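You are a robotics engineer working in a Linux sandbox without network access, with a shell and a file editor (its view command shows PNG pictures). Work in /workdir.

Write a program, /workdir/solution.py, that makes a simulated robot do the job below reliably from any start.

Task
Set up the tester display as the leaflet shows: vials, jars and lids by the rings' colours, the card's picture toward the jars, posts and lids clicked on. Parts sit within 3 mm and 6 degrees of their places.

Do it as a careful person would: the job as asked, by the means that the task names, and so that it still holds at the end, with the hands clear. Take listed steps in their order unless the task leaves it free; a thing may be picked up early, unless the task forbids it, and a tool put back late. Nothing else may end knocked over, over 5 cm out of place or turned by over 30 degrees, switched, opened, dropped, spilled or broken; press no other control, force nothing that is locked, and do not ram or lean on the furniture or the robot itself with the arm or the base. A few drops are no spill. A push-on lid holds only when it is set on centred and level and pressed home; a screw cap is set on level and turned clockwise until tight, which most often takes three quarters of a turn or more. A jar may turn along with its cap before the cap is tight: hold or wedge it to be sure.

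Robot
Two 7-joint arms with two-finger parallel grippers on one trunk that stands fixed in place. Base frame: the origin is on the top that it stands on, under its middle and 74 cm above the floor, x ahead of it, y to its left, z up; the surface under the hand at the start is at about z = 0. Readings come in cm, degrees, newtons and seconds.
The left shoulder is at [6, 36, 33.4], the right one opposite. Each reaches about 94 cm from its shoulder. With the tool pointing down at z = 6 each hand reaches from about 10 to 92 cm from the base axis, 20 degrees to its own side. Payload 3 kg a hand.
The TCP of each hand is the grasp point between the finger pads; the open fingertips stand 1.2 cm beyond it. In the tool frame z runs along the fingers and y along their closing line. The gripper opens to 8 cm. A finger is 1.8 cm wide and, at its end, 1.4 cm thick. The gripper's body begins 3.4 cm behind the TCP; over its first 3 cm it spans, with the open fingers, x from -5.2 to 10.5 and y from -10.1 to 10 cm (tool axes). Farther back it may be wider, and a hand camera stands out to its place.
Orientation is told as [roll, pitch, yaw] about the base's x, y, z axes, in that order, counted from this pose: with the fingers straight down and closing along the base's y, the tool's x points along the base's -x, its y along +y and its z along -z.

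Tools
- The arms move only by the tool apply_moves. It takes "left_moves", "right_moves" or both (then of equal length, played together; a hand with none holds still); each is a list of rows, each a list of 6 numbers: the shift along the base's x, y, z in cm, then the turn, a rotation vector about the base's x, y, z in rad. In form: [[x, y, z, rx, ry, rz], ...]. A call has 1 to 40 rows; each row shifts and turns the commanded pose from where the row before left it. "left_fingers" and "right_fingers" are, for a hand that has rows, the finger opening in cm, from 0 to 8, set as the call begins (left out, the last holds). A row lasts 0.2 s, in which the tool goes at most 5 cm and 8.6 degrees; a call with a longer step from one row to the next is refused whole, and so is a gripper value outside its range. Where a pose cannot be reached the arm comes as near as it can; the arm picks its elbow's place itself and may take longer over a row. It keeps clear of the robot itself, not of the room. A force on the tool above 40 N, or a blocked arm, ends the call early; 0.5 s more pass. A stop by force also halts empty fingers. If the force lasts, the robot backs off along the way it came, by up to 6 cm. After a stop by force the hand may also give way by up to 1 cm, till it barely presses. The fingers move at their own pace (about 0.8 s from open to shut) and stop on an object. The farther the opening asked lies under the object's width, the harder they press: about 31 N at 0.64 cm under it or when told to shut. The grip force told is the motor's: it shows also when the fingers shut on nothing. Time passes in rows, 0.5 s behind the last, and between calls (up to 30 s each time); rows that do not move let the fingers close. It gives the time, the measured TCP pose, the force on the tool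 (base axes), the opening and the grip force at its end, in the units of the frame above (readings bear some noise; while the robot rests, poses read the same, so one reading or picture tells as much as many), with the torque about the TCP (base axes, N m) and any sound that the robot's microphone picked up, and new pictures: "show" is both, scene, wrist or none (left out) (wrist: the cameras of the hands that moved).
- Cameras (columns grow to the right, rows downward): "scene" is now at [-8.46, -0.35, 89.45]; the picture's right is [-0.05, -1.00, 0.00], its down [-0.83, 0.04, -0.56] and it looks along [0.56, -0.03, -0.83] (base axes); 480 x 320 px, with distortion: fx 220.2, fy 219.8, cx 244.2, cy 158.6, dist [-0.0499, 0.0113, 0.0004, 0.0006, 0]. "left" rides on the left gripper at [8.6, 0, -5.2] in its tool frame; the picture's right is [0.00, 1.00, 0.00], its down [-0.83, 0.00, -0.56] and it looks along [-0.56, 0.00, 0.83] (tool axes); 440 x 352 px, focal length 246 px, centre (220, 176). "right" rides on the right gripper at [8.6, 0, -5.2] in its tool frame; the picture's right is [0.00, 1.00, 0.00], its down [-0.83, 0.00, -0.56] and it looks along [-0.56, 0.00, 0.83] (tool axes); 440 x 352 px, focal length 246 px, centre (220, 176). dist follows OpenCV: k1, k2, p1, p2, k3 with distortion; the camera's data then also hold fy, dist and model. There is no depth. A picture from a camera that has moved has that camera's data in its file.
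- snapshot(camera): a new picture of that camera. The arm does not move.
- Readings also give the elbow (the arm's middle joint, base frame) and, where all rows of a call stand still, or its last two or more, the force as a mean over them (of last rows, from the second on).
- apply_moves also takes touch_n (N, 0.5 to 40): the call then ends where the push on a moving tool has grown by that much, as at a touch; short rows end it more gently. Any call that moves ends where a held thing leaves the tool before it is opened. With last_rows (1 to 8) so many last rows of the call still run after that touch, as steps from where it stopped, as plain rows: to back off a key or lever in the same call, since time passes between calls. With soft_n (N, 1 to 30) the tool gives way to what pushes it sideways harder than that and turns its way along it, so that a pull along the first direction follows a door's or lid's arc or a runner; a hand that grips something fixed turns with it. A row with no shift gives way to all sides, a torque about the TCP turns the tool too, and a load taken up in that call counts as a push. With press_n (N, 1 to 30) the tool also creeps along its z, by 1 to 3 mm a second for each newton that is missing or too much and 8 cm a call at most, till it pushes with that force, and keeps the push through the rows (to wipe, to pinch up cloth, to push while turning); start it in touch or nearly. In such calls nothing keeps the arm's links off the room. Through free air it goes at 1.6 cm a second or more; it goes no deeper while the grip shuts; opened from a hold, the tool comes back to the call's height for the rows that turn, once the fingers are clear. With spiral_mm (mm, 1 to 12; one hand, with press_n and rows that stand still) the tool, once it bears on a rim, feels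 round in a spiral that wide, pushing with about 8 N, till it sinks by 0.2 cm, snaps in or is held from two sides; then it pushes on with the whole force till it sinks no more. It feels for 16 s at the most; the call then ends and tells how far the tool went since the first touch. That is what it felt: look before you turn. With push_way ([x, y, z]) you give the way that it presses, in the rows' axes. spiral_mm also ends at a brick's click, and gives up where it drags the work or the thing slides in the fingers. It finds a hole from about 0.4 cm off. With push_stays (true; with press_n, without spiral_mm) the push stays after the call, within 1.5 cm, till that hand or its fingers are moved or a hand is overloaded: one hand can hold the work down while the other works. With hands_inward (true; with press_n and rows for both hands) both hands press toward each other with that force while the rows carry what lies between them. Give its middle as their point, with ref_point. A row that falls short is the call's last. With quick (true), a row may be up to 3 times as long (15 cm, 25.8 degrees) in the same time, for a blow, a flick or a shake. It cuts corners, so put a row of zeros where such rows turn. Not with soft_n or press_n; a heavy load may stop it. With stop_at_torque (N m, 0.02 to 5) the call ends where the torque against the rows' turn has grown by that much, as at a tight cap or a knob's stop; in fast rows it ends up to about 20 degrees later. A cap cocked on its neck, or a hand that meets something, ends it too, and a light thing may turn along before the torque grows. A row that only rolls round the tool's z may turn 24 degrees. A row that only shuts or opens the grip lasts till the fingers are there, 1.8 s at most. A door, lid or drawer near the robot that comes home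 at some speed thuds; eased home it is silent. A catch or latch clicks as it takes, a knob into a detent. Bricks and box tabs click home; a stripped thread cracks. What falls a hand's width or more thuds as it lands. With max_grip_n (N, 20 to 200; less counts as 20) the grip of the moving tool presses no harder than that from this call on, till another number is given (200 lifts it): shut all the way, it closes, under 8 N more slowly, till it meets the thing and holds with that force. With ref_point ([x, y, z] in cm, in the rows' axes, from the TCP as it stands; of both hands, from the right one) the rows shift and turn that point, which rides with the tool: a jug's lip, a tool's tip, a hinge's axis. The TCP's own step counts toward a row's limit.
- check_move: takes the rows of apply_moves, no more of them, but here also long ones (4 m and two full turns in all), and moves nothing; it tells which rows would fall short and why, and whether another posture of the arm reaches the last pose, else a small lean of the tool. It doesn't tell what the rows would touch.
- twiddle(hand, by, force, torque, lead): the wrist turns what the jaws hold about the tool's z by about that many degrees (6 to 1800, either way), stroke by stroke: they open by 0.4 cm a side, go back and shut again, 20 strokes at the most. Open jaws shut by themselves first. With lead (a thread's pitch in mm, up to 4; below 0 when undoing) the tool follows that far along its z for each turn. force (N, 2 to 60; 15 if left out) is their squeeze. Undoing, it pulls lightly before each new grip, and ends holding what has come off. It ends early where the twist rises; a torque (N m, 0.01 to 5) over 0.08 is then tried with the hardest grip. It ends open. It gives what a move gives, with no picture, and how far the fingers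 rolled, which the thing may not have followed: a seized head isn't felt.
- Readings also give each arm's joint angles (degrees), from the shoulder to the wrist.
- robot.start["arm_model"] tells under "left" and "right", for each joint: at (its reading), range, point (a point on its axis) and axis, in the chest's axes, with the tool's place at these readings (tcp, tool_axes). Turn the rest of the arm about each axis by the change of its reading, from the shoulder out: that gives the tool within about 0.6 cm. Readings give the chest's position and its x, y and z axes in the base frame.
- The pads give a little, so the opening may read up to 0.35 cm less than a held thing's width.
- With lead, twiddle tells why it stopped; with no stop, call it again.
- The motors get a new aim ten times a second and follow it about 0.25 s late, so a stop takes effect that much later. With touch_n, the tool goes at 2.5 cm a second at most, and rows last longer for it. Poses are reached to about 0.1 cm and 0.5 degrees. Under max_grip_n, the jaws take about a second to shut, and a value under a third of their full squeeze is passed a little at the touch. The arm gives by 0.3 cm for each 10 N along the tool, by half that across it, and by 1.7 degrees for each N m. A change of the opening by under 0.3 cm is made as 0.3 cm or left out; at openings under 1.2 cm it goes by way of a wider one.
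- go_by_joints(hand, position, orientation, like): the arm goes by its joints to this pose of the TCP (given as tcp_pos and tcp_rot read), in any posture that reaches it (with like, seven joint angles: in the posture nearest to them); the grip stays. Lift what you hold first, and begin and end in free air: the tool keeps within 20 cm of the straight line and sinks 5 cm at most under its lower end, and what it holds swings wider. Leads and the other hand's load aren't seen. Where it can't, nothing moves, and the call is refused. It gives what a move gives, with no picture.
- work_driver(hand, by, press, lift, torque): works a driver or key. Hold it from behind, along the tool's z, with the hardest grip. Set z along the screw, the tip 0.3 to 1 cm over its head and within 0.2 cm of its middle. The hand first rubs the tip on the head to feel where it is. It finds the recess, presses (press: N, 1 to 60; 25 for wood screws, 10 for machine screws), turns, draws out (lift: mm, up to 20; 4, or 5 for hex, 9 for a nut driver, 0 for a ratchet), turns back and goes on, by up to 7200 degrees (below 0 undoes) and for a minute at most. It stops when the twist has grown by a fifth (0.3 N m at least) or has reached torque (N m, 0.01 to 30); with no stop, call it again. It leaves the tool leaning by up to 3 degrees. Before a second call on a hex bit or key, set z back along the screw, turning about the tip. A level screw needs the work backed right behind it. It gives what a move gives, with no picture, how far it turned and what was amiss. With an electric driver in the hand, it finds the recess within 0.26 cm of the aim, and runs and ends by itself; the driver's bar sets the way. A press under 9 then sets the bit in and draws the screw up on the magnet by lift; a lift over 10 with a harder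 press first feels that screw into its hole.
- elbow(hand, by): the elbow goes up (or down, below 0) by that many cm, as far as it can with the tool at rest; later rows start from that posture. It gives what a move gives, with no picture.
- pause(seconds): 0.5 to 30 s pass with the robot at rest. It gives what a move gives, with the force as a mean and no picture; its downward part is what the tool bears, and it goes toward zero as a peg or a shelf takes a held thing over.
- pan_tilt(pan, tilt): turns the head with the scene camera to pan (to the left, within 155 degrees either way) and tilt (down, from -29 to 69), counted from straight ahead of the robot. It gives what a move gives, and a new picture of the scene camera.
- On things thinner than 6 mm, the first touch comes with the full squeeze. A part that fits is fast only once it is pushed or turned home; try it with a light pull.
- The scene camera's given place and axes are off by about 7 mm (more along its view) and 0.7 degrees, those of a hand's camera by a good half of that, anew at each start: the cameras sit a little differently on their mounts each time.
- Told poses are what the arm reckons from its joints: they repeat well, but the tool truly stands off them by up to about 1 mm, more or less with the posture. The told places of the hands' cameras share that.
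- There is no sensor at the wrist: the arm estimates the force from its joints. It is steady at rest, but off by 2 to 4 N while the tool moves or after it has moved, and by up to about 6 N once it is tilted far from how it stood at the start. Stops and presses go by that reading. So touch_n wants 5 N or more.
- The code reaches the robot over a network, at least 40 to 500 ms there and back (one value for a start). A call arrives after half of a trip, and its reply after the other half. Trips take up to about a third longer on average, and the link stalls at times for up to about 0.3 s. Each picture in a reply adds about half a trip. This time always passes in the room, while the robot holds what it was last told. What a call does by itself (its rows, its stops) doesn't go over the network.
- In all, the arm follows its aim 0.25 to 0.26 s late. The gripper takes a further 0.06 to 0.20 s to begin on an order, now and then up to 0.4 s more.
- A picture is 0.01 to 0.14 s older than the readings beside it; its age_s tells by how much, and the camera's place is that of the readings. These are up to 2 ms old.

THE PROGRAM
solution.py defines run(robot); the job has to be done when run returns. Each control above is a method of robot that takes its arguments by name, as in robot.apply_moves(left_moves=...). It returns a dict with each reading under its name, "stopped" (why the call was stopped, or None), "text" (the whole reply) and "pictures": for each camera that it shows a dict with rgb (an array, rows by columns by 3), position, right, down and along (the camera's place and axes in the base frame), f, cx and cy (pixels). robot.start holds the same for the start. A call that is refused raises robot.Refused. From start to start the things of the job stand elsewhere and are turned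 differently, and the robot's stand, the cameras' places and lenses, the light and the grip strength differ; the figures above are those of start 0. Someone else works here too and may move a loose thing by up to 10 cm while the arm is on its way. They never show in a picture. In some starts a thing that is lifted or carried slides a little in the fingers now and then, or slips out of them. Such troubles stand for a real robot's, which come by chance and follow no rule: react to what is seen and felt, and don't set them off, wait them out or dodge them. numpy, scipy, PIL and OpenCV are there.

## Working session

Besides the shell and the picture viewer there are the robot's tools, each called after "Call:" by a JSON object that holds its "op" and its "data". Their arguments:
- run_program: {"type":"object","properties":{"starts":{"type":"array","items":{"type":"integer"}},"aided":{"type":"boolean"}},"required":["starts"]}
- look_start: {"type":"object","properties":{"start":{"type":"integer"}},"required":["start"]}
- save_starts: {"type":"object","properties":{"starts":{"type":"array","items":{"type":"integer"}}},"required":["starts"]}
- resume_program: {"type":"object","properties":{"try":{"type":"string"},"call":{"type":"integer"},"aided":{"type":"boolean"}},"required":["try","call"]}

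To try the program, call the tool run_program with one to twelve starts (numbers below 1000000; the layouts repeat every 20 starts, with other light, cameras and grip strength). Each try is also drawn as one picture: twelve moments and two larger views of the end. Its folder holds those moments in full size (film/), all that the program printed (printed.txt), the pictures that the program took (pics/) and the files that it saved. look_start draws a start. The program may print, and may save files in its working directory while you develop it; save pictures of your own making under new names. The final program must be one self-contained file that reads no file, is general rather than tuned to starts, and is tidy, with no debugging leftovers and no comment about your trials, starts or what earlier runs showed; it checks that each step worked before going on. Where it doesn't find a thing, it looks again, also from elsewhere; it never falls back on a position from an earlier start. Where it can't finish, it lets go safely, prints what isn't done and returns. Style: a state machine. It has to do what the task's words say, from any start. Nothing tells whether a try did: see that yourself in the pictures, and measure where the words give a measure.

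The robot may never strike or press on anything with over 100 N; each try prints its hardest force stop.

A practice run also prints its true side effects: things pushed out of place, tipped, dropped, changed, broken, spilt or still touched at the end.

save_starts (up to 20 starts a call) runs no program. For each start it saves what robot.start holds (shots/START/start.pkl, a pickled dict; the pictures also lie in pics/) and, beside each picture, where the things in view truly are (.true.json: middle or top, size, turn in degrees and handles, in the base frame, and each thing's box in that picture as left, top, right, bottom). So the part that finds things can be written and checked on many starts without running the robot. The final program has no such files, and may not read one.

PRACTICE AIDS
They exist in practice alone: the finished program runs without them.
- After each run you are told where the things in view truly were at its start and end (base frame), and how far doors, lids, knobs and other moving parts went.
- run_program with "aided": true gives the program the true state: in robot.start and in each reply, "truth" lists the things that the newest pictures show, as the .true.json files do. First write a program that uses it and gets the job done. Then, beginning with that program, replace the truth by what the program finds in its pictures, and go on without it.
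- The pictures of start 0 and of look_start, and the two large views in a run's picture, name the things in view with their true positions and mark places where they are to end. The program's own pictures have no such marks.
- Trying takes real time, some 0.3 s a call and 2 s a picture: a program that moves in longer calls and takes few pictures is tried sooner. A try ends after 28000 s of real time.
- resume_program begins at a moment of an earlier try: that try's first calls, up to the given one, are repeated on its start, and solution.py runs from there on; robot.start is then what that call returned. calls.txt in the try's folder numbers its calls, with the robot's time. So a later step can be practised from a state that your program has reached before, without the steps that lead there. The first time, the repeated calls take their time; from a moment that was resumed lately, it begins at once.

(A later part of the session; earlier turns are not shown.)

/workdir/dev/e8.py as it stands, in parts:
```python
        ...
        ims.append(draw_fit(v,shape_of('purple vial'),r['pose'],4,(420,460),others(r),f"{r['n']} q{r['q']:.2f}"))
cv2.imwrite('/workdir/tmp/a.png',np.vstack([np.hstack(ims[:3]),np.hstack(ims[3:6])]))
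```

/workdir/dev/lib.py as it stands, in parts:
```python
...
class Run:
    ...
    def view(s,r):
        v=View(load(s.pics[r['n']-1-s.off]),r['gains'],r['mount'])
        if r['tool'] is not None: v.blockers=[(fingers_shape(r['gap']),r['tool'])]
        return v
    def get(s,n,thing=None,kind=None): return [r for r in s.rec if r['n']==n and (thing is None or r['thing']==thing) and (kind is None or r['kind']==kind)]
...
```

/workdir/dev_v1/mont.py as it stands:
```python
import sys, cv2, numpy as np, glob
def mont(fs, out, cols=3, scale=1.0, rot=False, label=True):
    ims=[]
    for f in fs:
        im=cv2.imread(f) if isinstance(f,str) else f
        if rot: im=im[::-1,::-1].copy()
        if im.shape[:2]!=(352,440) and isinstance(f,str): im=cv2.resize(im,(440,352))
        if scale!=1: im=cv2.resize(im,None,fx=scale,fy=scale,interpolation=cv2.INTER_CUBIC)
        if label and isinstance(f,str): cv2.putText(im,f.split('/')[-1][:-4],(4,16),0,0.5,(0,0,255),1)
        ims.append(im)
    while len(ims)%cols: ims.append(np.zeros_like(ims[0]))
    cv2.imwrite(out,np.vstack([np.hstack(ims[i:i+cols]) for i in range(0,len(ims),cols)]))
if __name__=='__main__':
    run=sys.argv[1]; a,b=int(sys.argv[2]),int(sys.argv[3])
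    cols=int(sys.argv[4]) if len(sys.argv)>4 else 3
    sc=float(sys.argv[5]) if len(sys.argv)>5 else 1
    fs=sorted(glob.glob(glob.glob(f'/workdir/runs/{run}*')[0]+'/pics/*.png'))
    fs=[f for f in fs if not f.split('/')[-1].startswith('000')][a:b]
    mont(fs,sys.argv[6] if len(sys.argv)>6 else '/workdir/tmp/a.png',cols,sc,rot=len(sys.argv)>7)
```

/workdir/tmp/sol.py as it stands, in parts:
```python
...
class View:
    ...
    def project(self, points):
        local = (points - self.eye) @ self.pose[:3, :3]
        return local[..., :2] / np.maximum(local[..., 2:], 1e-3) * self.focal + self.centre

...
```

```bash
cd /workdir/dev; cat p4_arm.py; cat lib.py; cat tail.py; cat build.sh; cat ed.py
```

```text
# ------------------------------------------------------------------------------------- arms

FLYING_HEIGHT = 34.0                # above everything on the table
PARTS_HEIGHT = 19.0                 # above the parts and the display
STILL = np.zeros((1, 6))


class Trouble(Exception):
    """A step did not work out."""


def heading_of(tool):
    return float(np.degrees(np.arctan2(-tool[0, 1], tool[1, 1])))


class Arm:
    """One arm: its kinematics, its latest readings and its plain moves."""

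    def __init__(self, robot, name):
        self.robot, self.name = robot, name
        model = robot.start["arm_model"][name]
        chest = pose_of(robot.start["chest position"], np.array(robot.start["chest axes"]).T)
        self.zero, self.limits = np.array(model["at"]), np.array(model["range"])
        self.axes, self.points = unit(model["axis"]) @ chest[:3, :3].T, apply(chest, model["point"])
        self.tool = chest @ pose_of(model["tcp"], Rotation.from_matrix(np.array(model["tool_axes"]).T).as_matrix())
        self.shoulder = self.points[1]
        self.gains, self.mount = np.ones(3), np.eye(4)
        self.held = self.hold = None        # the thing in the fingers, and its pose in the tool's frame
        self.parked = self.heard_click = False
        self.read(robot.start)
        self.aim = self.pose                # the commanded pose, which the tool follows within a dead band

    def read(self, reply):
        def reading(key):
            return np.array(reply[f"{self.name}_{key}"], float)

        self.pose = pose_of(reading("tcp_pos"), turn("xyz", reading("tcp_rot")) @ TOOL_DOWN)
        self.joints, self.force, self.gap = reading("joint angles"), reading("wrist_force"), float(reading("finger_gap"))
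        self.heard_click |= any(sound in str(reply.get("heard")) for sound in ("snap", "click"))
        if self.held:
            self.held.pose = self.pose @ self.hold
        return reply

    def forward(self, joints):
        """The tool's pose at these joint angles, and each joint's axis and a point on it."""
        moved, axes, points = np.eye(4), [], []
        for axis, point, angle in zip(self.axes, self.points, np.radians(joints - self.zero)):
            axes.append(moved[:3, :3] @ axis)
            points.append(apply(moved, point))
            spin = cv2.Rodrigues(axis * angle)[0]
            moved = moved @ pose_of(point - spin @ point, spin)
        return moved @ self.tool, np.array(axes), np.array(points)

    def bearing_of(self, tool):
        wrist = apply(tool, (0, 0, -20)) - self.shoulder
        return float(np.degrees(np.arctan2(wrist[1], wrist[0])))

    def solve(self, goal):
        """The joint angles that reach a tool pose with the elbow up, or None."""
        joints = np.array([self.bearing_of(goal) * self.axes[0, 2], 15, 0, 115, 0, 55, 0])
        joints[6] = (heading_of(goal) - heading_of(self.forward(joints)[0])) * np.sign(self.axes[6, 2])
        moving = [0, 1, 3, 4, 5, 6]
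        for _ in range(20):
            tool, axes, points = self.forward(joints)
            error = twist_between(tool, goal) * [1, 1, 1, 30, 30, 30]
            if np.abs(error).max() < 0.1:
                joints[6] = wrap(joints[6] - self.limits[6].mean()) + self.limits[6].mean()
                return joints if self.leeway(joints) > 0 else None
            jacobian = np.hstack([np.cross(axes, tool[:3, 3] - points), 30 * axes])[moving].T
            step = np.linalg.solve(jacobian.T @ jacobian + np.eye(6), jacobian.T @ error)
            joints[moving] += np.degrees(step) / max(1.0, np.abs(step).max() / 0.5)
        return None

    def leeway(self, joints):
        """By how many degrees a posture stays off the joints' limits, the stretched arm and the overturned wrist."""
        return min((joints - self.limits[:, 0]).min() - 3, (self.limits[:, 1] - joints).min() - 3,
                   joints[3] - 35, 122 - abs(joints[4]))

    def swing(self, start, goal):
        """The change of heading from the tool's present pose to a goal that keeps the wrist in range."""
        change, joints = wrap(heading_of(goal) - heading_of(start)), self.solve(goal)
        if joints is None:
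            return change
        likely = self.bearing_of(goal) - self.bearing_of(start) + (joints[6] - self.joints[6]) * np.sign(self.axes[6, 2])
        return likely + wrap(change - likely)

    def line(self, start, goal, step=4.0, angle=8.0):
        """Tool poses from `start` to `goal`, at most `step` cm and `angle` degrees apart."""
        swing = self.swing(start, goal)
        rest = twist_between(start, pose_of(goal[:3, 3], turn("z", -swing) @ goal[:3, :3]))
        count = int(max(np.linalg.norm(rest[:3]) / step, (abs(swing) + np.degrees(np.linalg.norm(rest[3:]))) / angle)) + 1
        return [nudged(nudged(start, share * rest), [0, 0, 0, 0, 0, share * np.radians(swing)])
                for share in np.linspace(0, 1, count + 1)]

    def play(self, rows, fingers=None, **options):
        if fingers is not None:
            options[f"{self.name}_fingers"] = float(np.clip(fingers, 0, 8))
        self.parked = False
        for first in range(0, len(rows), 40):
            batch = np.array(rows[first:first + 40])
            reply = self.read(self.robot.apply_moves(**{f"{self.name}_moves": batch.tolist()}, **options))
            for row in batch:
                self.aim = nudged(self.aim, row)
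            if reply["stopped"] or "press_n" in options or self.miss(self.aim) > 0.5:
                self.aim = self.pose
                break
        return reply

    def steer(self, goal, step=4.0, **options):
        poses = self.line(self.aim, goal, step)
        return self.play([twist_between(*pair) for pair in zip(poses, poses[1:])], **options)

    def miss(self, goal):
        twist = twist_between(self.pose, goal)
        return np.linalg.norm(twist[:3]) + 10 * np.linalg.norm(twist[3:])

    def glide(self, goal, step=4.0, **options):
        """Goes straight to a pose through free air."""
        for _ in range(2):
            reply = self.steer(goal, step, **options)
            if reply["stopped"]:
                raise Trouble(f"the {self.name} hand was stopped: {reply['stopped']}")
            if self.miss(goal) < 0.5:
                return
        raise Trouble(f"the {self.name} hand does not reach its goal")

    def rise(self, height, step=4.0):
        """Goes up to a height, straight for as long as it is among the parts."""
        if self.pose[2, 3] < height - 0.5:
            goal = self.within_reach(self.aim, height)
            if self.pose[2, 3] < PARTS_HEIGHT < height and self.miss(raised(goal, self.pose[2, 3])) > 1.0:
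                self.glide(self.within_reach(self.aim, PARTS_HEIGHT), step)
            self.glide(goal, step)

    def within_reach(self, tool, height):
        """The tool pose at another height, drawn off the other shoulder and into the arm's range if need be."""
        away = (tool[:3, 3] - self.shoulder * [1, -1, 1]) * [1, 1, 0]
        tool = shifted(raised(tool, height), (height > PARTS_HEIGHT) * max(0.0, 28 - np.linalg.norm(away)) * unit(away))
        outward = (tool[:3, 3] - self.shoulder) * [1, 1, 0]
        poses = [shifted(tool, share * (55 * unit(outward) - outward)) for share in np.linspace(0, 0.6, 7)]
        return next((pose for pose in poses if self.solve(pose) is not None), tool)

    def go_by_joints(self, goal, joints):
        orientation = Rotation.from_matrix(goal[:3, :3] @ TOOL_DOWN).as_euler("xyz", degrees=True)
        self.read(self.robot.go_by_joints(hand=self.name, position=goal[:3, 3].tolist(),
                                          orientation=orientation.tolist(), like=joints.tolist()))
        self.aim, self.parked = goal if self.miss(goal) < 0.5 else self.pose, False

    def fly(self, goal):
        """Takes the empty hand over everything to above a goal, and the elbow up; a refused swing goes in two."""
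        self.rise(FLYING_HEIGHT)
        above = self.within_reach(goal, max(FLYING_HEIGHT, goal[2, 3]))
        joints = self.solve(above)
        if joints is None:
            raise Trouble(f"the {self.name} hand has no posture for its goal")
        try:
            self.go_by_joints(above, joints)
        except self.robot.Refused:
            halfway = (self.joints + joints) / 2
            self.go_by_joints(self.within_reach(self.forward(halfway)[0], FLYING_HEIGHT + 4), halfway)
            self.glide(above)

    def park(self):
        """Swings the arm out to its own side."""
        if not self.parked:
            bearing = 35 * np.sign(self.shoulder[1])
            place = self.shoulder * [1, 1, 0] + turn("z", bearing) @ [44, 0, 42]
            self.fly(pose_of(place, tool_axes(bearing)))
            self.parked = True

    def set_fingers(self, opening):
        self.play(STILL, fingers=opening)

    def touch_down(self, goal, newtons=7.0, step=0.25):
        """Goes toward a pose until it touches something; tells whether it did."""
        return bool(self.steer(goal, step, touch_n=newtons)["stopped"])

    def lower(self, goal):
        """Goes down to a pose through air that should be free, ready to stop at a touch."""
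        self.glide(goal, step=0.5, touch_n=15)

    def press(self, newtons, seconds, **options):
        """Keeps up a downward push of that strength."""
        self.play(STILL.repeat(round(5 * seconds), axis=0), press_n=newtons, push_way=[0, 0, -1], **options)

    def picture(self):
        return self.robot.snapshot(camera=self.name)["pictures"][self.name]

    def view(self, picture=None):
        view = View(picture or self.picture(), self.gains, self.mount)
        view.blockers = [(fingers_shape(self.gap), self.pose)]
        return view
import warnings, glob, json, pickle, time, os
import numpy as np, cv2
_src=''.join(open(f).read() for f in sorted(glob.glob('/workdir/dev/p[0-9]_*.py')))
if not os.path.exists('/workdir/tmp/sol.py') or open('/workdir/tmp/sol.py').read()!=_src:
    open(f'/workdir/tmp/sol{os.getpid()}','w').write(_src); os.replace(f'/workdir/tmp/sol{os.getpid()}','/workdir/tmp/sol.py')
import sys; sys.path.insert(0,'/workdir/tmp'); sys.path.insert(0,'/workdir/dev')
from sol import *
from mont import mont
np.set_printoptions(precision=2,suppress=True,linewidth=200)
def load(png):
    p=json.load(open(png[:-4]+'.json')); p['rgb']=cv2.imread(png)[:,:,::-1].copy(); return p
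def draw(view,items,sc=2,crop=None,text=None):
    im=cv2.resize((np.sqrt(view.linear)*255).astype(np.uint8)[:,:,::-1],None,fx=sc,fy=sc,interpolation=cv2.INTER_CUBIC); U=[]
    for s,pose in items:
        px=np.linalg.norm(apply(pose,s.middle)-view.eye)/view.focal
        o=outline_of(s,pose,view.eye,max(1.5,7/sc)*px,0.02)
        uv=(view.project(apply(pose,o.points))+.5)*sc-.5; U.append(uv)
        for u in np.clip(uv,-9999,9999): cv2.circle(im,tuple(int(round(a)) for a in u),1 if sc>1.5 else 0,(0,255,0),-1)
    if crop:
        U=np.vstack(U); m=(U.min(0)+U.max(0))/2
        im=cv2.getRectSubPix(im,crop,(float(np.clip(m[0],0,im.shape[1]-1)),float(np.clip(m[1],0,im.shape[0]-1))))
    if text: cv2.putText(im,text,(4,16),0,0.5,(0,0,255),1)
    return im
def truth(s):
    return json.load(open(f'/workdir/shots/{s%20}/pics/000_scene.true.json'))['things']
def draw_fit(view,shape,pose,sc=4,crop=(600,400),blockers=(),text=None):
    im=cv2.resize((np.sqrt(view.linear)*255).astype(np.uint8)[:,:,::-1],None,fx=sc,fy=sc,interpolation=cv2.INTER_CUBIC)
    pixel=max(np.linalg.norm(apply(pose,shape.middle)-view.eye),8.0)/view.focal
    o=visible_outline(view,shape,pose,view.may_hide(shape,pose,blockers))[0]
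    uv=(view.project(apply(pose,shape.skin))+.5)*sc-.5
    if len(o.points):
        off,w,n=find_edges(view,o,pose,1.5)
        uv=(view.project(apply(pose,o.points))+.5)*sc-.5
        g=np.minimum(2*w,1)*ramp(np.abs(off),1.3,0.6)
        for u,k,st in zip(np.clip(uv,-9999,9999),g,np.linalg.norm(o.step,axis=1)): cv2.circle(im,tuple(int(round(a)) for a in u),2 if st>.7 and sc>2.5 else 1,(0,int(255*k),int(255*(1-k))),-1)
    if crop:
        m=(uv.min(0)+uv.max(0))/2
        im=cv2.getRectSubPix(im,crop,(float(np.clip(m[0],0,im.shape[1]-1)),float(np.clip(m[1],0,im.shape[0]-1))))
    if text: cv2.putText(im,text,(4,16),0,0.5,(0,0,255),1)
    return im

class Run:
    def __init__(s,name):
        s.dir=glob.glob(f'/workdir/runs/{name}*')[0] if not name.startswith('/') else name
        s.rec=pickle.load(open(s.dir+'/rec.pkl','rb'))
        s.pics=[f for f in sorted(glob.glob(s.dir+'/pics/*.png'),key=lambda f:int(f.split('/')[-1].split('_')[0])) if not f.split('/')[-1].startswith('000_')]
        s.first=min(r['n'] for r in s.rec) if s.rec else 1
        s.off=0
    def view(s,r):
        v=View(load(s.pics[r['n']-1-s.off]),r['gains'],r['mount'])
        if r['tool'] is not None: v.blockers=[(fingers_shape(r['gap']),r['tool'])]
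        return v
    def get(s,n,thing=None,kind=None): return [r for r in s.rec if r['n']==n and (thing is None or r['thing']==thing) and (kind is None or r['kind']==kind)]
    def show(s,n,thing,sc=4,crop=(560,460),kind=None,i=-1):
        r=s.get(n,thing,kind)[i]
        return draw_fit(s.view(r),shape_of(thing),r['pose'],sc,crop,others(r),f"{n} {thing} q{r['q']:.2f}")
_sh={}
def shape_of(name):
    if name not in _sh:
        w=name.split()
        _sh[name]=plinth_shape(COLOURS) if name=='plinth' else globals()[w[-1]+'_shape'](*w[:-1])
    return _sh[name]
def others(r): return [(shape_of(n),p) for n,p in r['others']]
def ps(p): return f'({p[0,3]:.2f},{p[1,3]:.2f},{p[2,3]:.2f}) y{yaw_of(p):.1f} t{tilt_of(p):.1f}'
def plinth_of(R):
    r=[r for r in R.rec if r['thing']=='plinth'][0]
    return plinth_shape(read_rings([R.view(r)],[r['pose']])[1])
def overlay(view,items,sc,centre,size,text=''):
    """items: (shape,pose,blockers)"""
    im=cv2.resize((np.sqrt(view.linear)*255).astype(np.uint8)[:,:,::-1],None,fx=sc,fy=sc,interpolation=cv2.INTER_CUBIC)
    for shape,pose,B in items:
        o=visible_outline(view,shape,pose,view.may_hide(shape,pose,B))[0]
        if not len(o.points): continue
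        off,w,n=find_edges(view,o,pose,1.5)
        uv=(view.project(apply(pose,o.points))+.5)*sc-.5
        g=np.minimum(2*w,1)*ramp(np.abs(off),1.3,0.6)
        for u,k in zip(np.clip(uv,-9999,9999),g): cv2.circle(im,tuple(int(round(a)) for a in u),1,(0,int(255*k),int(255*(1-k))),-1)
    im=cv2.getRectSubPix(im,size,(float(centre[0]*sc),float(centre[1]*sc)))
    cv2.putText(im,text,(4,16),0,0.5,(0,0,255),1); return im

def state_of(path):
    import sol
    class U(pickle.Unpickler):
        def persistent_load(self,k): return {} if k=='dict' else getattr(sol,k)
    job,name,call,pic=U(open(glob.glob('/workdir/runs/'+path)[0] if not path.startswith('/') else path,'rb')).load()
    return job


# ---- development instrumentation (not part of the final program)
import pickle as _pickle, time as _time, os as _os, traceback as _tb, sys as _sys
np.set_printoptions(precision=2, suppress=True, linewidth=220)
_LOG = open('log.txt', 'w'); _T0 = _time.time(); _REC = []; _PIC = [0]; _CALL = [0]; _SIMT = [0.0]
def _log(*a):
    print(f'[{_CALL[0]:3d} {_SIMT[0]:5.0f}s r{_time.time()-_T0:4.0f}]', *a, file=_LOG, flush=True)
def _ps(p):
    return f'({p[0,3]:.2f},{p[1,3]:.2f},{p[2,3]:.2f}) y{yaw_of(p):.1f} t{tilt_of(p):.1f}'
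class _Proxy:
    def __init__(s, r): s._r = r; s.start = r.start; s.Refused = r.Refused
    def __getattr__(s, name):
        f = getattr(s._r, name)
        def call(**k):
            rep = f(**k); _CALL[0] += 1
            if rep.get('t') is not None: _SIMT[0] = rep['t']
            h = k.get('hand') or ('left' if 'left_moves' in k else 'right' if 'right_moves' in k else None)
            if h:
                o = {a: b for a, b in k.items() if 'moves' not in a and a not in ('hand', 'position', 'orientation', 'like')}
                n = len(k.get(h + '_moves', []))
                _log('   ', name[:5], h[0], n, o or '', rep[h+'_tcp_pos'], rep[h+'_tcp_rot'], 'F', rep[h+'_wrist_force'], 'g', rep[h+'_finger_gap'], 'J', [round(a) for a in rep[h+'_joint angles']], 'ez', rep[h+'_elbow'][2],
                     'STOP ' + str(rep['stopped']) if rep['stopped'] else '', 'HEARD ' + str(rep['heard']) if rep.get('heard') else '')
                if 'out of reach' in rep['text'] or 'spiral_mm' in k: _log('      TEXT', rep['text'][-400:].replace('\n', ' | '))
            for c, p in (rep.get('pictures') or {}).items():
                _PIC[0] += 1; p['n'] = _PIC[0]; _log('    pic', _PIC[0], c)
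            return rep
        return call
_view_init = View.__init__
def _vi(self, picture, gains, mount=None):
    _view_init(self, picture, gains, mount); self.n = picture.get('n'); self.gains = gains; self.mount = mount
View.__init__ = _vi
def _wrap(cls, name, after):
    f = getattr(cls, name)
    def g(self, *a, **k):
        r = f(self, *a, **k); after(self, r, *a, **k); return r
    g.__name__ = name; setattr(cls, name, g)
_JOB = [None]
def _rec(kind, view, thing, m):
    j = _JOB[0]
    _REC.append(dict(kind=kind, n=view.n, cam=j.arm.name if j.arm else None, gains=view.gains, mount=view.mount, thing=str(thing), pose=m.pose, q=m.quality, v=m.in_view, tool=j.arm.pose if j.arm else None, gap=j.arm.gap if j.arm else None, state=j.state_name,
                     target=thing is j.part, others=[(str(t), t.pose) for t in (j.world.plinth, *j.world.parts) if t.score and t is not thing]))
def _am(self, m, view, thing, *a, **k):
    _rec('match', view, thing, m)
    if thing is _JOB[0].part or thing.placed or thing is self.plinth or (m.in_view >= .4 and m.quality < .55):
        _log('  match', view.n, thing, f'q{m.quality:.2f} v{m.in_view:.2f}', _ps(m.pose), 'd', twist_between(thing.pose, m.pose)[:3])
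_wrap(World, 'match', _am)
def _af(self, m, view, thing, *a, **k):
    _rec('find', view, thing, m); _log('  find', view.n, thing, f'q{m.quality:.2f} v{m.in_view:.2f}', _ps(m.pose) if m.score else '')
_wrap(World, 'find', _af)
def _ao(self, r, m):
    j = _JOB[0]
    if j.arm and j.arm.held is self:
        f = np.kron(np.eye(2), j.arm.pose[:3, :3].T); sc = np.array([1, 1, 1, 57.3, 57.3, 57.3]); p0 = j.arm.pose @ j.arm.hold
        _log('  held', self, f'q{m.quality:.2f} v{m.in_view:.2f}', 'meas', f @ twist_between(p0, m.pose) * sc, 'sd', np.sqrt(np.diag(f @ m.covariance @ f.T)) * sc, 'used', f @ twist_between(p0, self.pose) * sc)
        class V: n = _PIC[0]; gains = j.arm.gains; mount = j.arm.mount
        _rec('held', V, self, m)
_wrap(Thing, 'observe', _ao)
_play = Arm.play
def _pl(self, rows, fingers=None, **o):
    aim = self.aim
    for row in rows: aim = nudged(aim, np.array(row))
    rep = _play(self, rows, fingers, **o)
    if not rep['stopped'] and 'press_n' not in o: _ERR.append((_CALL[0], self.name, _JOB[0].state_name, twist_between(aim, self.pose)))
    return rep
Arm.play = _pl; _ERR = []
_calibrate = calibrate
def calibrate(views, matches):
    mount, pose = _calibrate(views, matches)
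    _log('  calib', mount[:3, 3], np.degrees(Rotation.from_matrix(mount[:3, :3]).as_rotvec()), _ps(pose), [round(m.quality, 2) for m in matches], views[0].gains)
    for v, m in zip(views, matches): _log('     res', twist_between(m.pose, v.pose @ inverse(v.told @ mount) @ pose) * [1, 1, 1, 57.3, 57.3, 57.3])
    return mount, pose
_plan_transfer = plan_transfer
def plan_transfer(world, arms, thing, *a, **k):
    t = _time.time(); p = _plan_transfer(world, arms, thing, *a, **k)
    _log('  plan', thing, _ps(thing.pose), p and (p.arm.name, tuple(vars(p.grip).values()), round(heading_of(p.pick)), round(heading_of(p.place)), round(p.cost, 2)), f'{_time.time()-t:.1f}s')
    return p
_plan_detour = plan_detour
def plan_detour(world, arms, thing, spots):
    t = _time.time(); p = _plan_detour(world, arms, thing, spots)
    _log('  detour', thing, len(spots), 'spots', p is not None and _ps(p), f'{_time.time()-t:.1f}s'); return p
_STATES = [n for n in 'survey_table calibrate_cameras find_parts choose_part size_up approach grasp carry align insert press release verify recover put_back inspect_display finish set_aside find_stopover draw_back'.split() if hasattr(Job, n)]
class _Stop(BaseException): pass
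def _state(name):
    f = getattr(Job, name)
    def g(self):
        self.state_name = name
        extra = f'h{self.part.pose[2,3]-self.part.seat_pose()[2,3]:.2f} off {(self.part.pose[:2,3]-self.part.seat_pose()[:2,3])}' if name in ('press', 'release', 'verify') or (name == 'recover' and self.arm and self.arm.held) else ''
        _log('==', name, self.part, extra)
        if name in ('choose_part', 'recover', 'carry', 'find_parts'):
            r = self.robot; self.robot = None
            for a in self.arms: a.robot = None
            _save(self, name)
            self.robot = r
            for a in self.arms: a.robot = r
        if _STOP(self, name): raise _Stop()
        try: return f(self)
        except Trouble as e:
            _log('!! TROUBLE', name, self.part, e); raise
    g.__name__ = name; setattr(Job, name, g)
class _P(_pickle.Pickler):
    def persistent_id(self, o):
        if isinstance(o, type) and o.__name__ in globals() and globals()[o.__name__] is o: return o.__name__
        if isinstance(o, dict) and o and isinstance(next(iter(o.values())), Outline): return 'dict'
class _U(_pickle.Unpickler):
    def persistent_load(self, k): return {} if k == 'dict' else globals()[k]
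def _save(job, name):
    if name != 'carry':
        with open(f'state_{_CALL[0]:04d}.pkl', 'wb') as f: _P(f).dump((job, name, _CALL[0], _PIC[0]))
for _n in _STATES: _state(_n)
_DROPS = {}; _RNG = np.random.default_rng()
_cross = Job.cross_over
def _ct(self, goal):
    if self.state_name == 'carry' and self.part.kind in _DROPS and not getattr(self.part, 'forced', False):
        self.part.forced = True; arm = self.arm
        height = plan_route(arm, goal, self.world.bodies(arm.held))
        path = arm.line(arm.aim, raised(arm.aim, height), 3.0) + arm.line(raised(arm.aim, height), raised(goal, height), 3.0)[1:]
        rows = [twist_between(*p) for p in zip(path, path[1:])]
        k = min(len(rows) - 1, int(_RNG.integers(*_DROPS[self.part.kind])))
        if k: arm.play(rows[:k])
        arm.play(rows[k:k + 3], fingers=arm.gap + 1.0); arm.set_fingers(0)
        _log('FORCED DROP', self.part, k, len(rows))
        raise Trouble('practice drop')
    return _cross(self, goal)
Job.cross_over = _ct
_STOP = lambda job, name: False
_RESUME = None
def run(robot):
    r = _Proxy(robot)
    try:
        if _RESUME:
            job, name, _CALL[0], _ = _U(open(_RESUME, 'rb')).load(); job.robot = r
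            for a in job.arms: a.robot = r
            for t in job.world.parts:
                mk = globals()[t.kind + '_shape']; t.shape = mk(t.colour) if t.colour else mk()
            job.world.plinth.shape = plinth_shape([p.colour for p in job.world.parts if p.kind == 'jar'])
            job.world.fixtures[:3] = [(s, p) for s, (_, p) in zip((SHOULDER, SHOULDER, NECK), job.world.fixtures)]
            job.survey_table = getattr(job, name)
        else:
            job = Job(r)
        _JOB[0] = job; job.run()
    except _Stop: print('stopped early')
    except Exception: _tb.print_exc(file=_LOG); _tb.print_exc(file=_sys.stdout)
    finally:
        j = _JOB[0]
        if j and j.world:
            for t in (j.world.plinth, *j.world.parts): _log('END', t, t.placed, round(t.score, 2), t.pose is not None and (t.middle, _ps(t.pose)))
        _pickle.dump(_REC, open('rec.pkl', 'wb')); _pickle.dump(_ERR, open('err.pkl', 'wb')); _LOG.flush()
        print(f'calls {_CALL[0]} pics {_PIC[0]} sim {_SIMT[0]:.0f}s real {_time.time()-_T0:.0f}s')
#!/bin/bash
# usage: build.sh [final] [extra python line]
cd /workdir
if [ "$1" = final ]; then cat dev/p[0-9]_*.py > solution.py; else cat dev/p[0-9]_*.py dev/tail.py > solution.py; echo "$1" >> solution.py; fi
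python3 -m pyflakes solution.py 2>/dev/null | head; python3 -c "import ast;ast.parse(open('solution.py').read())"; wc -l solution.py
def sub(p,a,b,n=1):
    p=f'/workdir/dev/{p}' if not p.startswith('/') else p
    import glob; p=glob.glob(p+'*')[0] if not p.endswith('.py') else p
    s=open(p).read(); assert s.count(a)>=1,(p,a); assert n==0 or s.count(a)==1,('many',p,a); open(p,'w').write(s.replace(a,b))
def between(p,a,b,new):
    import glob; p=glob.glob(f'/workdir/dev/{p}*')[0]
    s=open(p).read(); i=s.index(a); j=s.index(b,i+1) if b else len(s); open(p,'w').write(s[:i]+new+s[j:])
```

```bash
cd /workdir; grep -h " calib " runs/02[5-9]_*/log.txt runs/030_*/log.txt | sed 's/np.float64//g' | awk '{print}' | python3 -c "
import sys,re
import numpy as np
Q=[]
for l in sys.stdin:
    q=[float(x) for x in re.findall(r'\((\d\.\d+)\)',l)]
    Q.append(q)
    if min(q)<0.85 or len(q)<4: print(l.strip()[:170])
print(len(Q))
"
cd dev; cat > /tmp/a.py <<'E'
from lib import *
R=Run('030_start67')
print(len(R.pics))
ims=[]
for n in (97,98,99,103,136,137):
    im=cv2.imread(R.pics[n-1]); cv2.putText(im,str(n),(4,16),0,0.5,(0,0,255),1); ims.append(cv2.resize(im,(440,352)))
cv2.imwrite('/workdir/tmp/a.png',np.vstack([np.hstack(ims[:3]),np.hstack(ims[3:])]))
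E
python3 /tmp/a.py 2>&1 | tail -3 || true; PYTHONPATH=/workdir/dev python3 /tmp/a.py; grep -n "TROUBLE\|==\|purple lid" ../runs/030_start67/log.txt | sed -n '/approach purple lid/,$p' | cut -c1-170 | head -90
```

```text
[ 20    35s r  34]   calib [ 0.24 -0.3  -0.46] [-1.09 -0.45  0.73] (51.32,7.96,0.01) y86.1 t0.1 [(0.98), (0.99), (0.99), (0.21)] [1.   1.02 1.03]
92
  File "/tmp/a.py", line 1, in <module>
    from lib import *
ModuleNotFoundError: No module named 'lib'
713:[357   606s r 799] == approach purple lid 
714:[357   606s r 801]   plan purple lid (45.05,20.52,0.66) y-5.0 t0.7 ('left', (1.5, 3.76, 0.0, 0.0, 8, 0.0, 0.0), -125, -80, np.float64(1.98)) 2.2s
719:[361   616s r 808]   match 88 purple lid q0.99 v1.00 (45.08,20.52,0.61) y-6.6 t1.4 d [ 0.04 -0.   -0.05]
720:[361   616s r 809]   plan purple lid (45.05,20.52,0.65) y-5.0 t0.7 ('left', (1.5, 3.76, 0.0, 0.0, 8, 0.0, 0.0), -65, -80, np.float64(1.98)) 0.5s
724:[364   621s r 813]   match 89 purple lid q1.00 v1.00 (45.03,20.53,0.67) y-4.4 t0.8 d [-0.02  0.01  0.02]
725:[364   621s r 813] == grasp purple lid 
729:[367   625s r 817] == carry purple lid 
731:[368   627s r 819] !! TROUBLE carry purple lid the left hand was stopped: stopped in row 3 (left hand): the held thing left the tool; the commanded pose is now the me
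732:[368   627s r 819] == recover purple lid h6.18 off [ 2.01 17.08]
736:[371   632s r 823] == choose_part purple lid 
737:[371   632s r 823] == find_parts purple lid 
741:[374   637s r 828]   find 90 purple lid q0.00 v0.00 
748:[380   646s r 837]   find 92 purple lid q0.73 v1.00 (45.43,5.64,5.35) y-132.9 t64.4
749:[380   646s r 837]   find 92 purple lid q0.74 v1.00 (45.26,5.79,5.33) y-43.9 t64.6
750:[380   646s r 837] == choose_part purple lid 
754:[380   646s r 842]   plan purple lid (45.43,5.64,5.35) y-52.4 t64.4 None 1.3s
755:[380   646s r 842] == approach pink lid 
762:[385   664s r 855]   match 93 purple lid q0.24 v0.61 (45.23,5.66,5.40) y-55.5 t68.1 d [-0.19  0.02  0.05]
763:[385   664s r 856]   find 93 purple lid q0.77 v0.84 (47.44,14.60,0.57) y-41.5 t61.5
769:[387   667s r 859] == grasp pink lid 
773:[390   671s r 863] == carry pink lid 
776:[392   675s r 868] == align pink lid 
786:[395   678s r 872] == insert pink lid 
790:[398   682s r 877] == press pink lid h0.16 off [0.05 0.01]
795:[402   688s r 889] == release pink lid h0.04 off [0.03 0.02]
798:[404   691s r 892] == verify pink lid h0.03 off [0.03 0.02]
803:[405   691s r 893] == choose_part pink lid 
806:[405   691s r 898]   plan purple lid (47.44,14.60,0.57) y-7.2 t61.5 None 2.0s
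807:[405   691s r 898] == approach orange lid 
814:[410   705s r 911]   match 98 purple lid q0.32 v1.00 (47.69,14.81,0.39) y-3.7 t64.0 d [ 0.24  0.21 -0.18]
815:[410   705s r 912]   find 98 purple lid q0.86 v1.00 (48.35,15.01,0.81) y-103.3 t64.6
821:[412   709s r 915]   match 99 purple lid q0.24 v0.96 (48.24,14.41,0.81) y-23.5 t63.4 d [-0.1  -0.6  -0.01]
822:[412   709s r 916]   find 99 purple lid q0.88 v1.00 (48.25,14.44,0.28) y-100.4 t31.8
824:[412   709s r 916] == grasp orange lid 
828:[415   714s r 921] == carry orange lid 
831:[417   718s r 927] == align orange lid 
841:[420   721s r 932] == insert orange lid 
845:[423   725s r 938] == press orange lid h0.21 off [0. 0.]
849:[426   730s r 949] == release orange lid h0.08 off [-0.02 -0.01]
852:[428   732s r 951] == verify orange lid h-0.04 off [-0.05  0.  ]
857:[429   732s r 952] == choose_part orange lid 
859:[429   732s r 954]   plan purple lid (48.25,14.44,0.28) y-45.5 t31.8 ('left', (1.6, 3.76, 0.0, 0.0, 16, 0.0, 0.4), -95, -80, np.float64(3.38)) 0.9s
860:[429   732s r 954] == approach purple lid 
861:[429   732s r 955]   plan purple lid (48.25,14.44,0.28) y-45.5 t31.8 ('left', (1.6, 3.76, 0.0, 0.0, 16, 0.0, 0.4), -95, -80, np.float64(3.38)) 1.6s
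866:[433   741s r 962]   match 103 purple lid q0.44 v1.00 (48.30,14.31,0.63) y-50.1 t22.0 d [ 0.05 -0.14  0.35]
867:[433   741s r 963]   find 103 purple lid q0.00 v0.00 
868:[433   741s r 963] !! TROUBLE approach purple lid it is not where it was
869:[433   741s r 963] == recover purple lid 
872:[435   746s r 967] == choose_part purple lid 
873:[435   746s r 967] == find_parts purple lid 
877:[438   751s r 973]   find 104 purple lid q0.00 v0.00 
884:[444   762s r 983]   find 106 purple lid q0.00 v0.00 
890:[449   771s r 989]   find 107 purple lid q0.00 v0.00 
895:[453   777s r 995]   find 108 purple lid q0.00 v0.00 
901:[458   785s r1001]   find 109 purple lid q0.00 v0.00 
907:[463   792s r1007]   find 110 purple lid q0.00 v0.00 
912:[467   796s r1011]   find 111 purple lid q0.00 v0.00 
917:[471   802s r1016]   find 112 purple lid q0.00 v0.00 
923:[476   812s r1024]   find 113 purple lid q0.00 v0.00 
929:[481   823s r1033]   find 114 purple lid q0.75 v1.00 (40.12,5.31,4.87) y-33.4 t67.6
930:[481   823s r1034]   find 114 purple lid q0.75 v1.00 (40.12,5.31,4.87) y-33.4 t67.6
931:[481   823s r1034] == choose_part purple lid 
933:[481   823s r1036]   plan purple lid (40.12,5.31,4.87) y-34.7 t67.6 None 1.1s
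934:[481   823s r1036] == approach teal lid 
946:[488   842s r1052] == grasp teal lid 
950:[491   846s r1056] == carry teal lid 
953:[493   851s r1063] == align teal lid 
963:[496   854s r1068] == insert teal lid 
967:[499   858s r1074] == press teal lid h0.21 off [ 0.03 -0.07]
972:[503   865s r1088] == release teal lid h0.05 off [ 0.02 -0.06]
975:[505   867s r1091] == verify teal lid h0.05 off [ 0.02 -0.06]
980:[506   867s r1091] == choose_part teal lid 
981:[506   867s r1092]   plan purple lid (40.12,5.31,4.87) y-34.7 t67.6 None 1.0s
982:[506   867s r1092] == approach purple lid 
983:[506   867s r1093]   plan purple lid (40.12,5.31,4.87) y-34.7 t67.6 None 1.0s
984:[506   867s r1093] == find_stopover purple lid 
989:[510   874s r1099]   match 120 purple lid q0.23 v1.00 (40.84,5.69,4.94) y-27.6 t64.6 d [0.72 0.38 0.07]
990:[510   874s r1100]   find 120 purple lid q0.00 v0.00 
991:[510   874s r1100] !! TROUBLE find_stopover purple lid it is not where it was
992:[510   874s r1100] == recover purple lid 
995:[512   877s r1101] == choose_part purple lid 
996:[512   877s r1101] == find_parts purple lid 
1000:[515   880s r1104]   find 121 purple lid q0.00 v0.00 
1007:[521   888s r1111]   find 123 purple lid q0.90 v1.00 (45.26,5.82,5.27) y-142.8 t64.1
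1008:[521   888s r1112]   find 123 purple lid q0.90 v1.00 (45.26,5.82,5.27) y-142.8 t64.1
1009:[521   888s r1112] == choose_part purple lid 
1010:[521   888s r1113]   plan purple lid (45.26,5.82,5.27) y-67.1 t64.1 ('left', (1.6, 3.76, 0.0, 0.0, 16, 0.0, 0.4), -129, -22, np.float64(6.57)) 0.9s
1011:[521   888s r1113] == approach purple lid 
1012:[521   888s r1114]   plan purple lid (45.26,5.82,5.27) y-67.1 t64.1 ('left', (1.6, 3.76, 0.0, 0.0, 16, 0.0, 0.4), -129, -22, np.float64(6.57)) 0.8s
1017:[525   896s r1119]   match 124 purple lid q0.14 v1.00 (45.16,5.79,4.94) y-55.2 t66.6 d [-0.11 -0.04 -0.33]Traceback (most recent call last):
  File "/tmp/a.py", line 1, in <module>
    from lib import *
  File "/workdir/dev/lib.py", line 2, in <module>
    import numpy as np, cv2
ModuleNotFoundError: No module named 'cv2'
```

View /workdir/tmp/a.png

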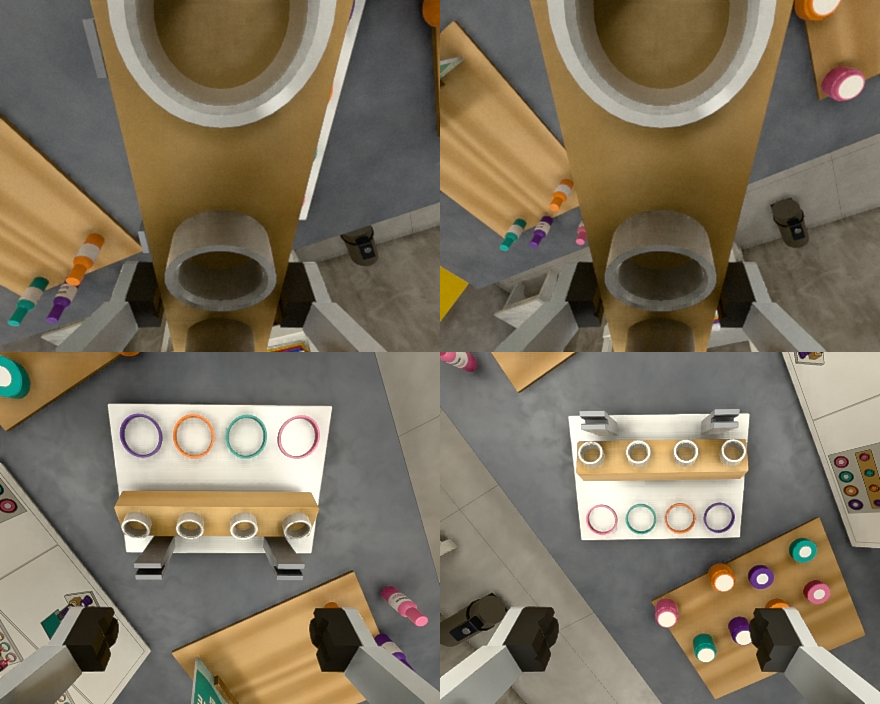

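```bash
cd /workdir/dev; echo $PYTHONPATH; cat > t.py <<'E'
from lib import *
R=Run('030_start67')
print(len(R.pics))
ims=[]
for n in (93,98,99,103,136,137):
    im=cv2.imread(R.pics[n-1]); 
    v=R.view(R.get(n)[0]); c=v.project(np.array([48.2,14.5,0.6])); print(n,c, v.eye)
    im=cv2.getRectSubPix(im,(110,88),(float(c[0]),float(c[1])))
    im=cv2.resize(im,(440,352),interpolation=cv2.INTER_CUBIC)
    cv2.putText(im,str(n),(4,16),0,0.5,(0,0,255),1); ims.append(im)
cv2.imwrite('/workdir/tmp/a.png',np.vstack([np.hstack(ims[:3]),np.hstack(ims[3:])]))
E
python3 t.py
```

```text
143
93 [134.05 233.69] [29.64 30.59 15.9 ]
98 [347.36 196.29] [50.09 34.96 16.28]
99 [389.8  279.41] [50.18 34.93  8.43]
103 [218.29 171.86] [49.19 20.56 20.07]
136 [236.82 252.06] [44.92 39.79 39.26]
137 [178.29 200.62] [57.75  1.32 37.75]
```

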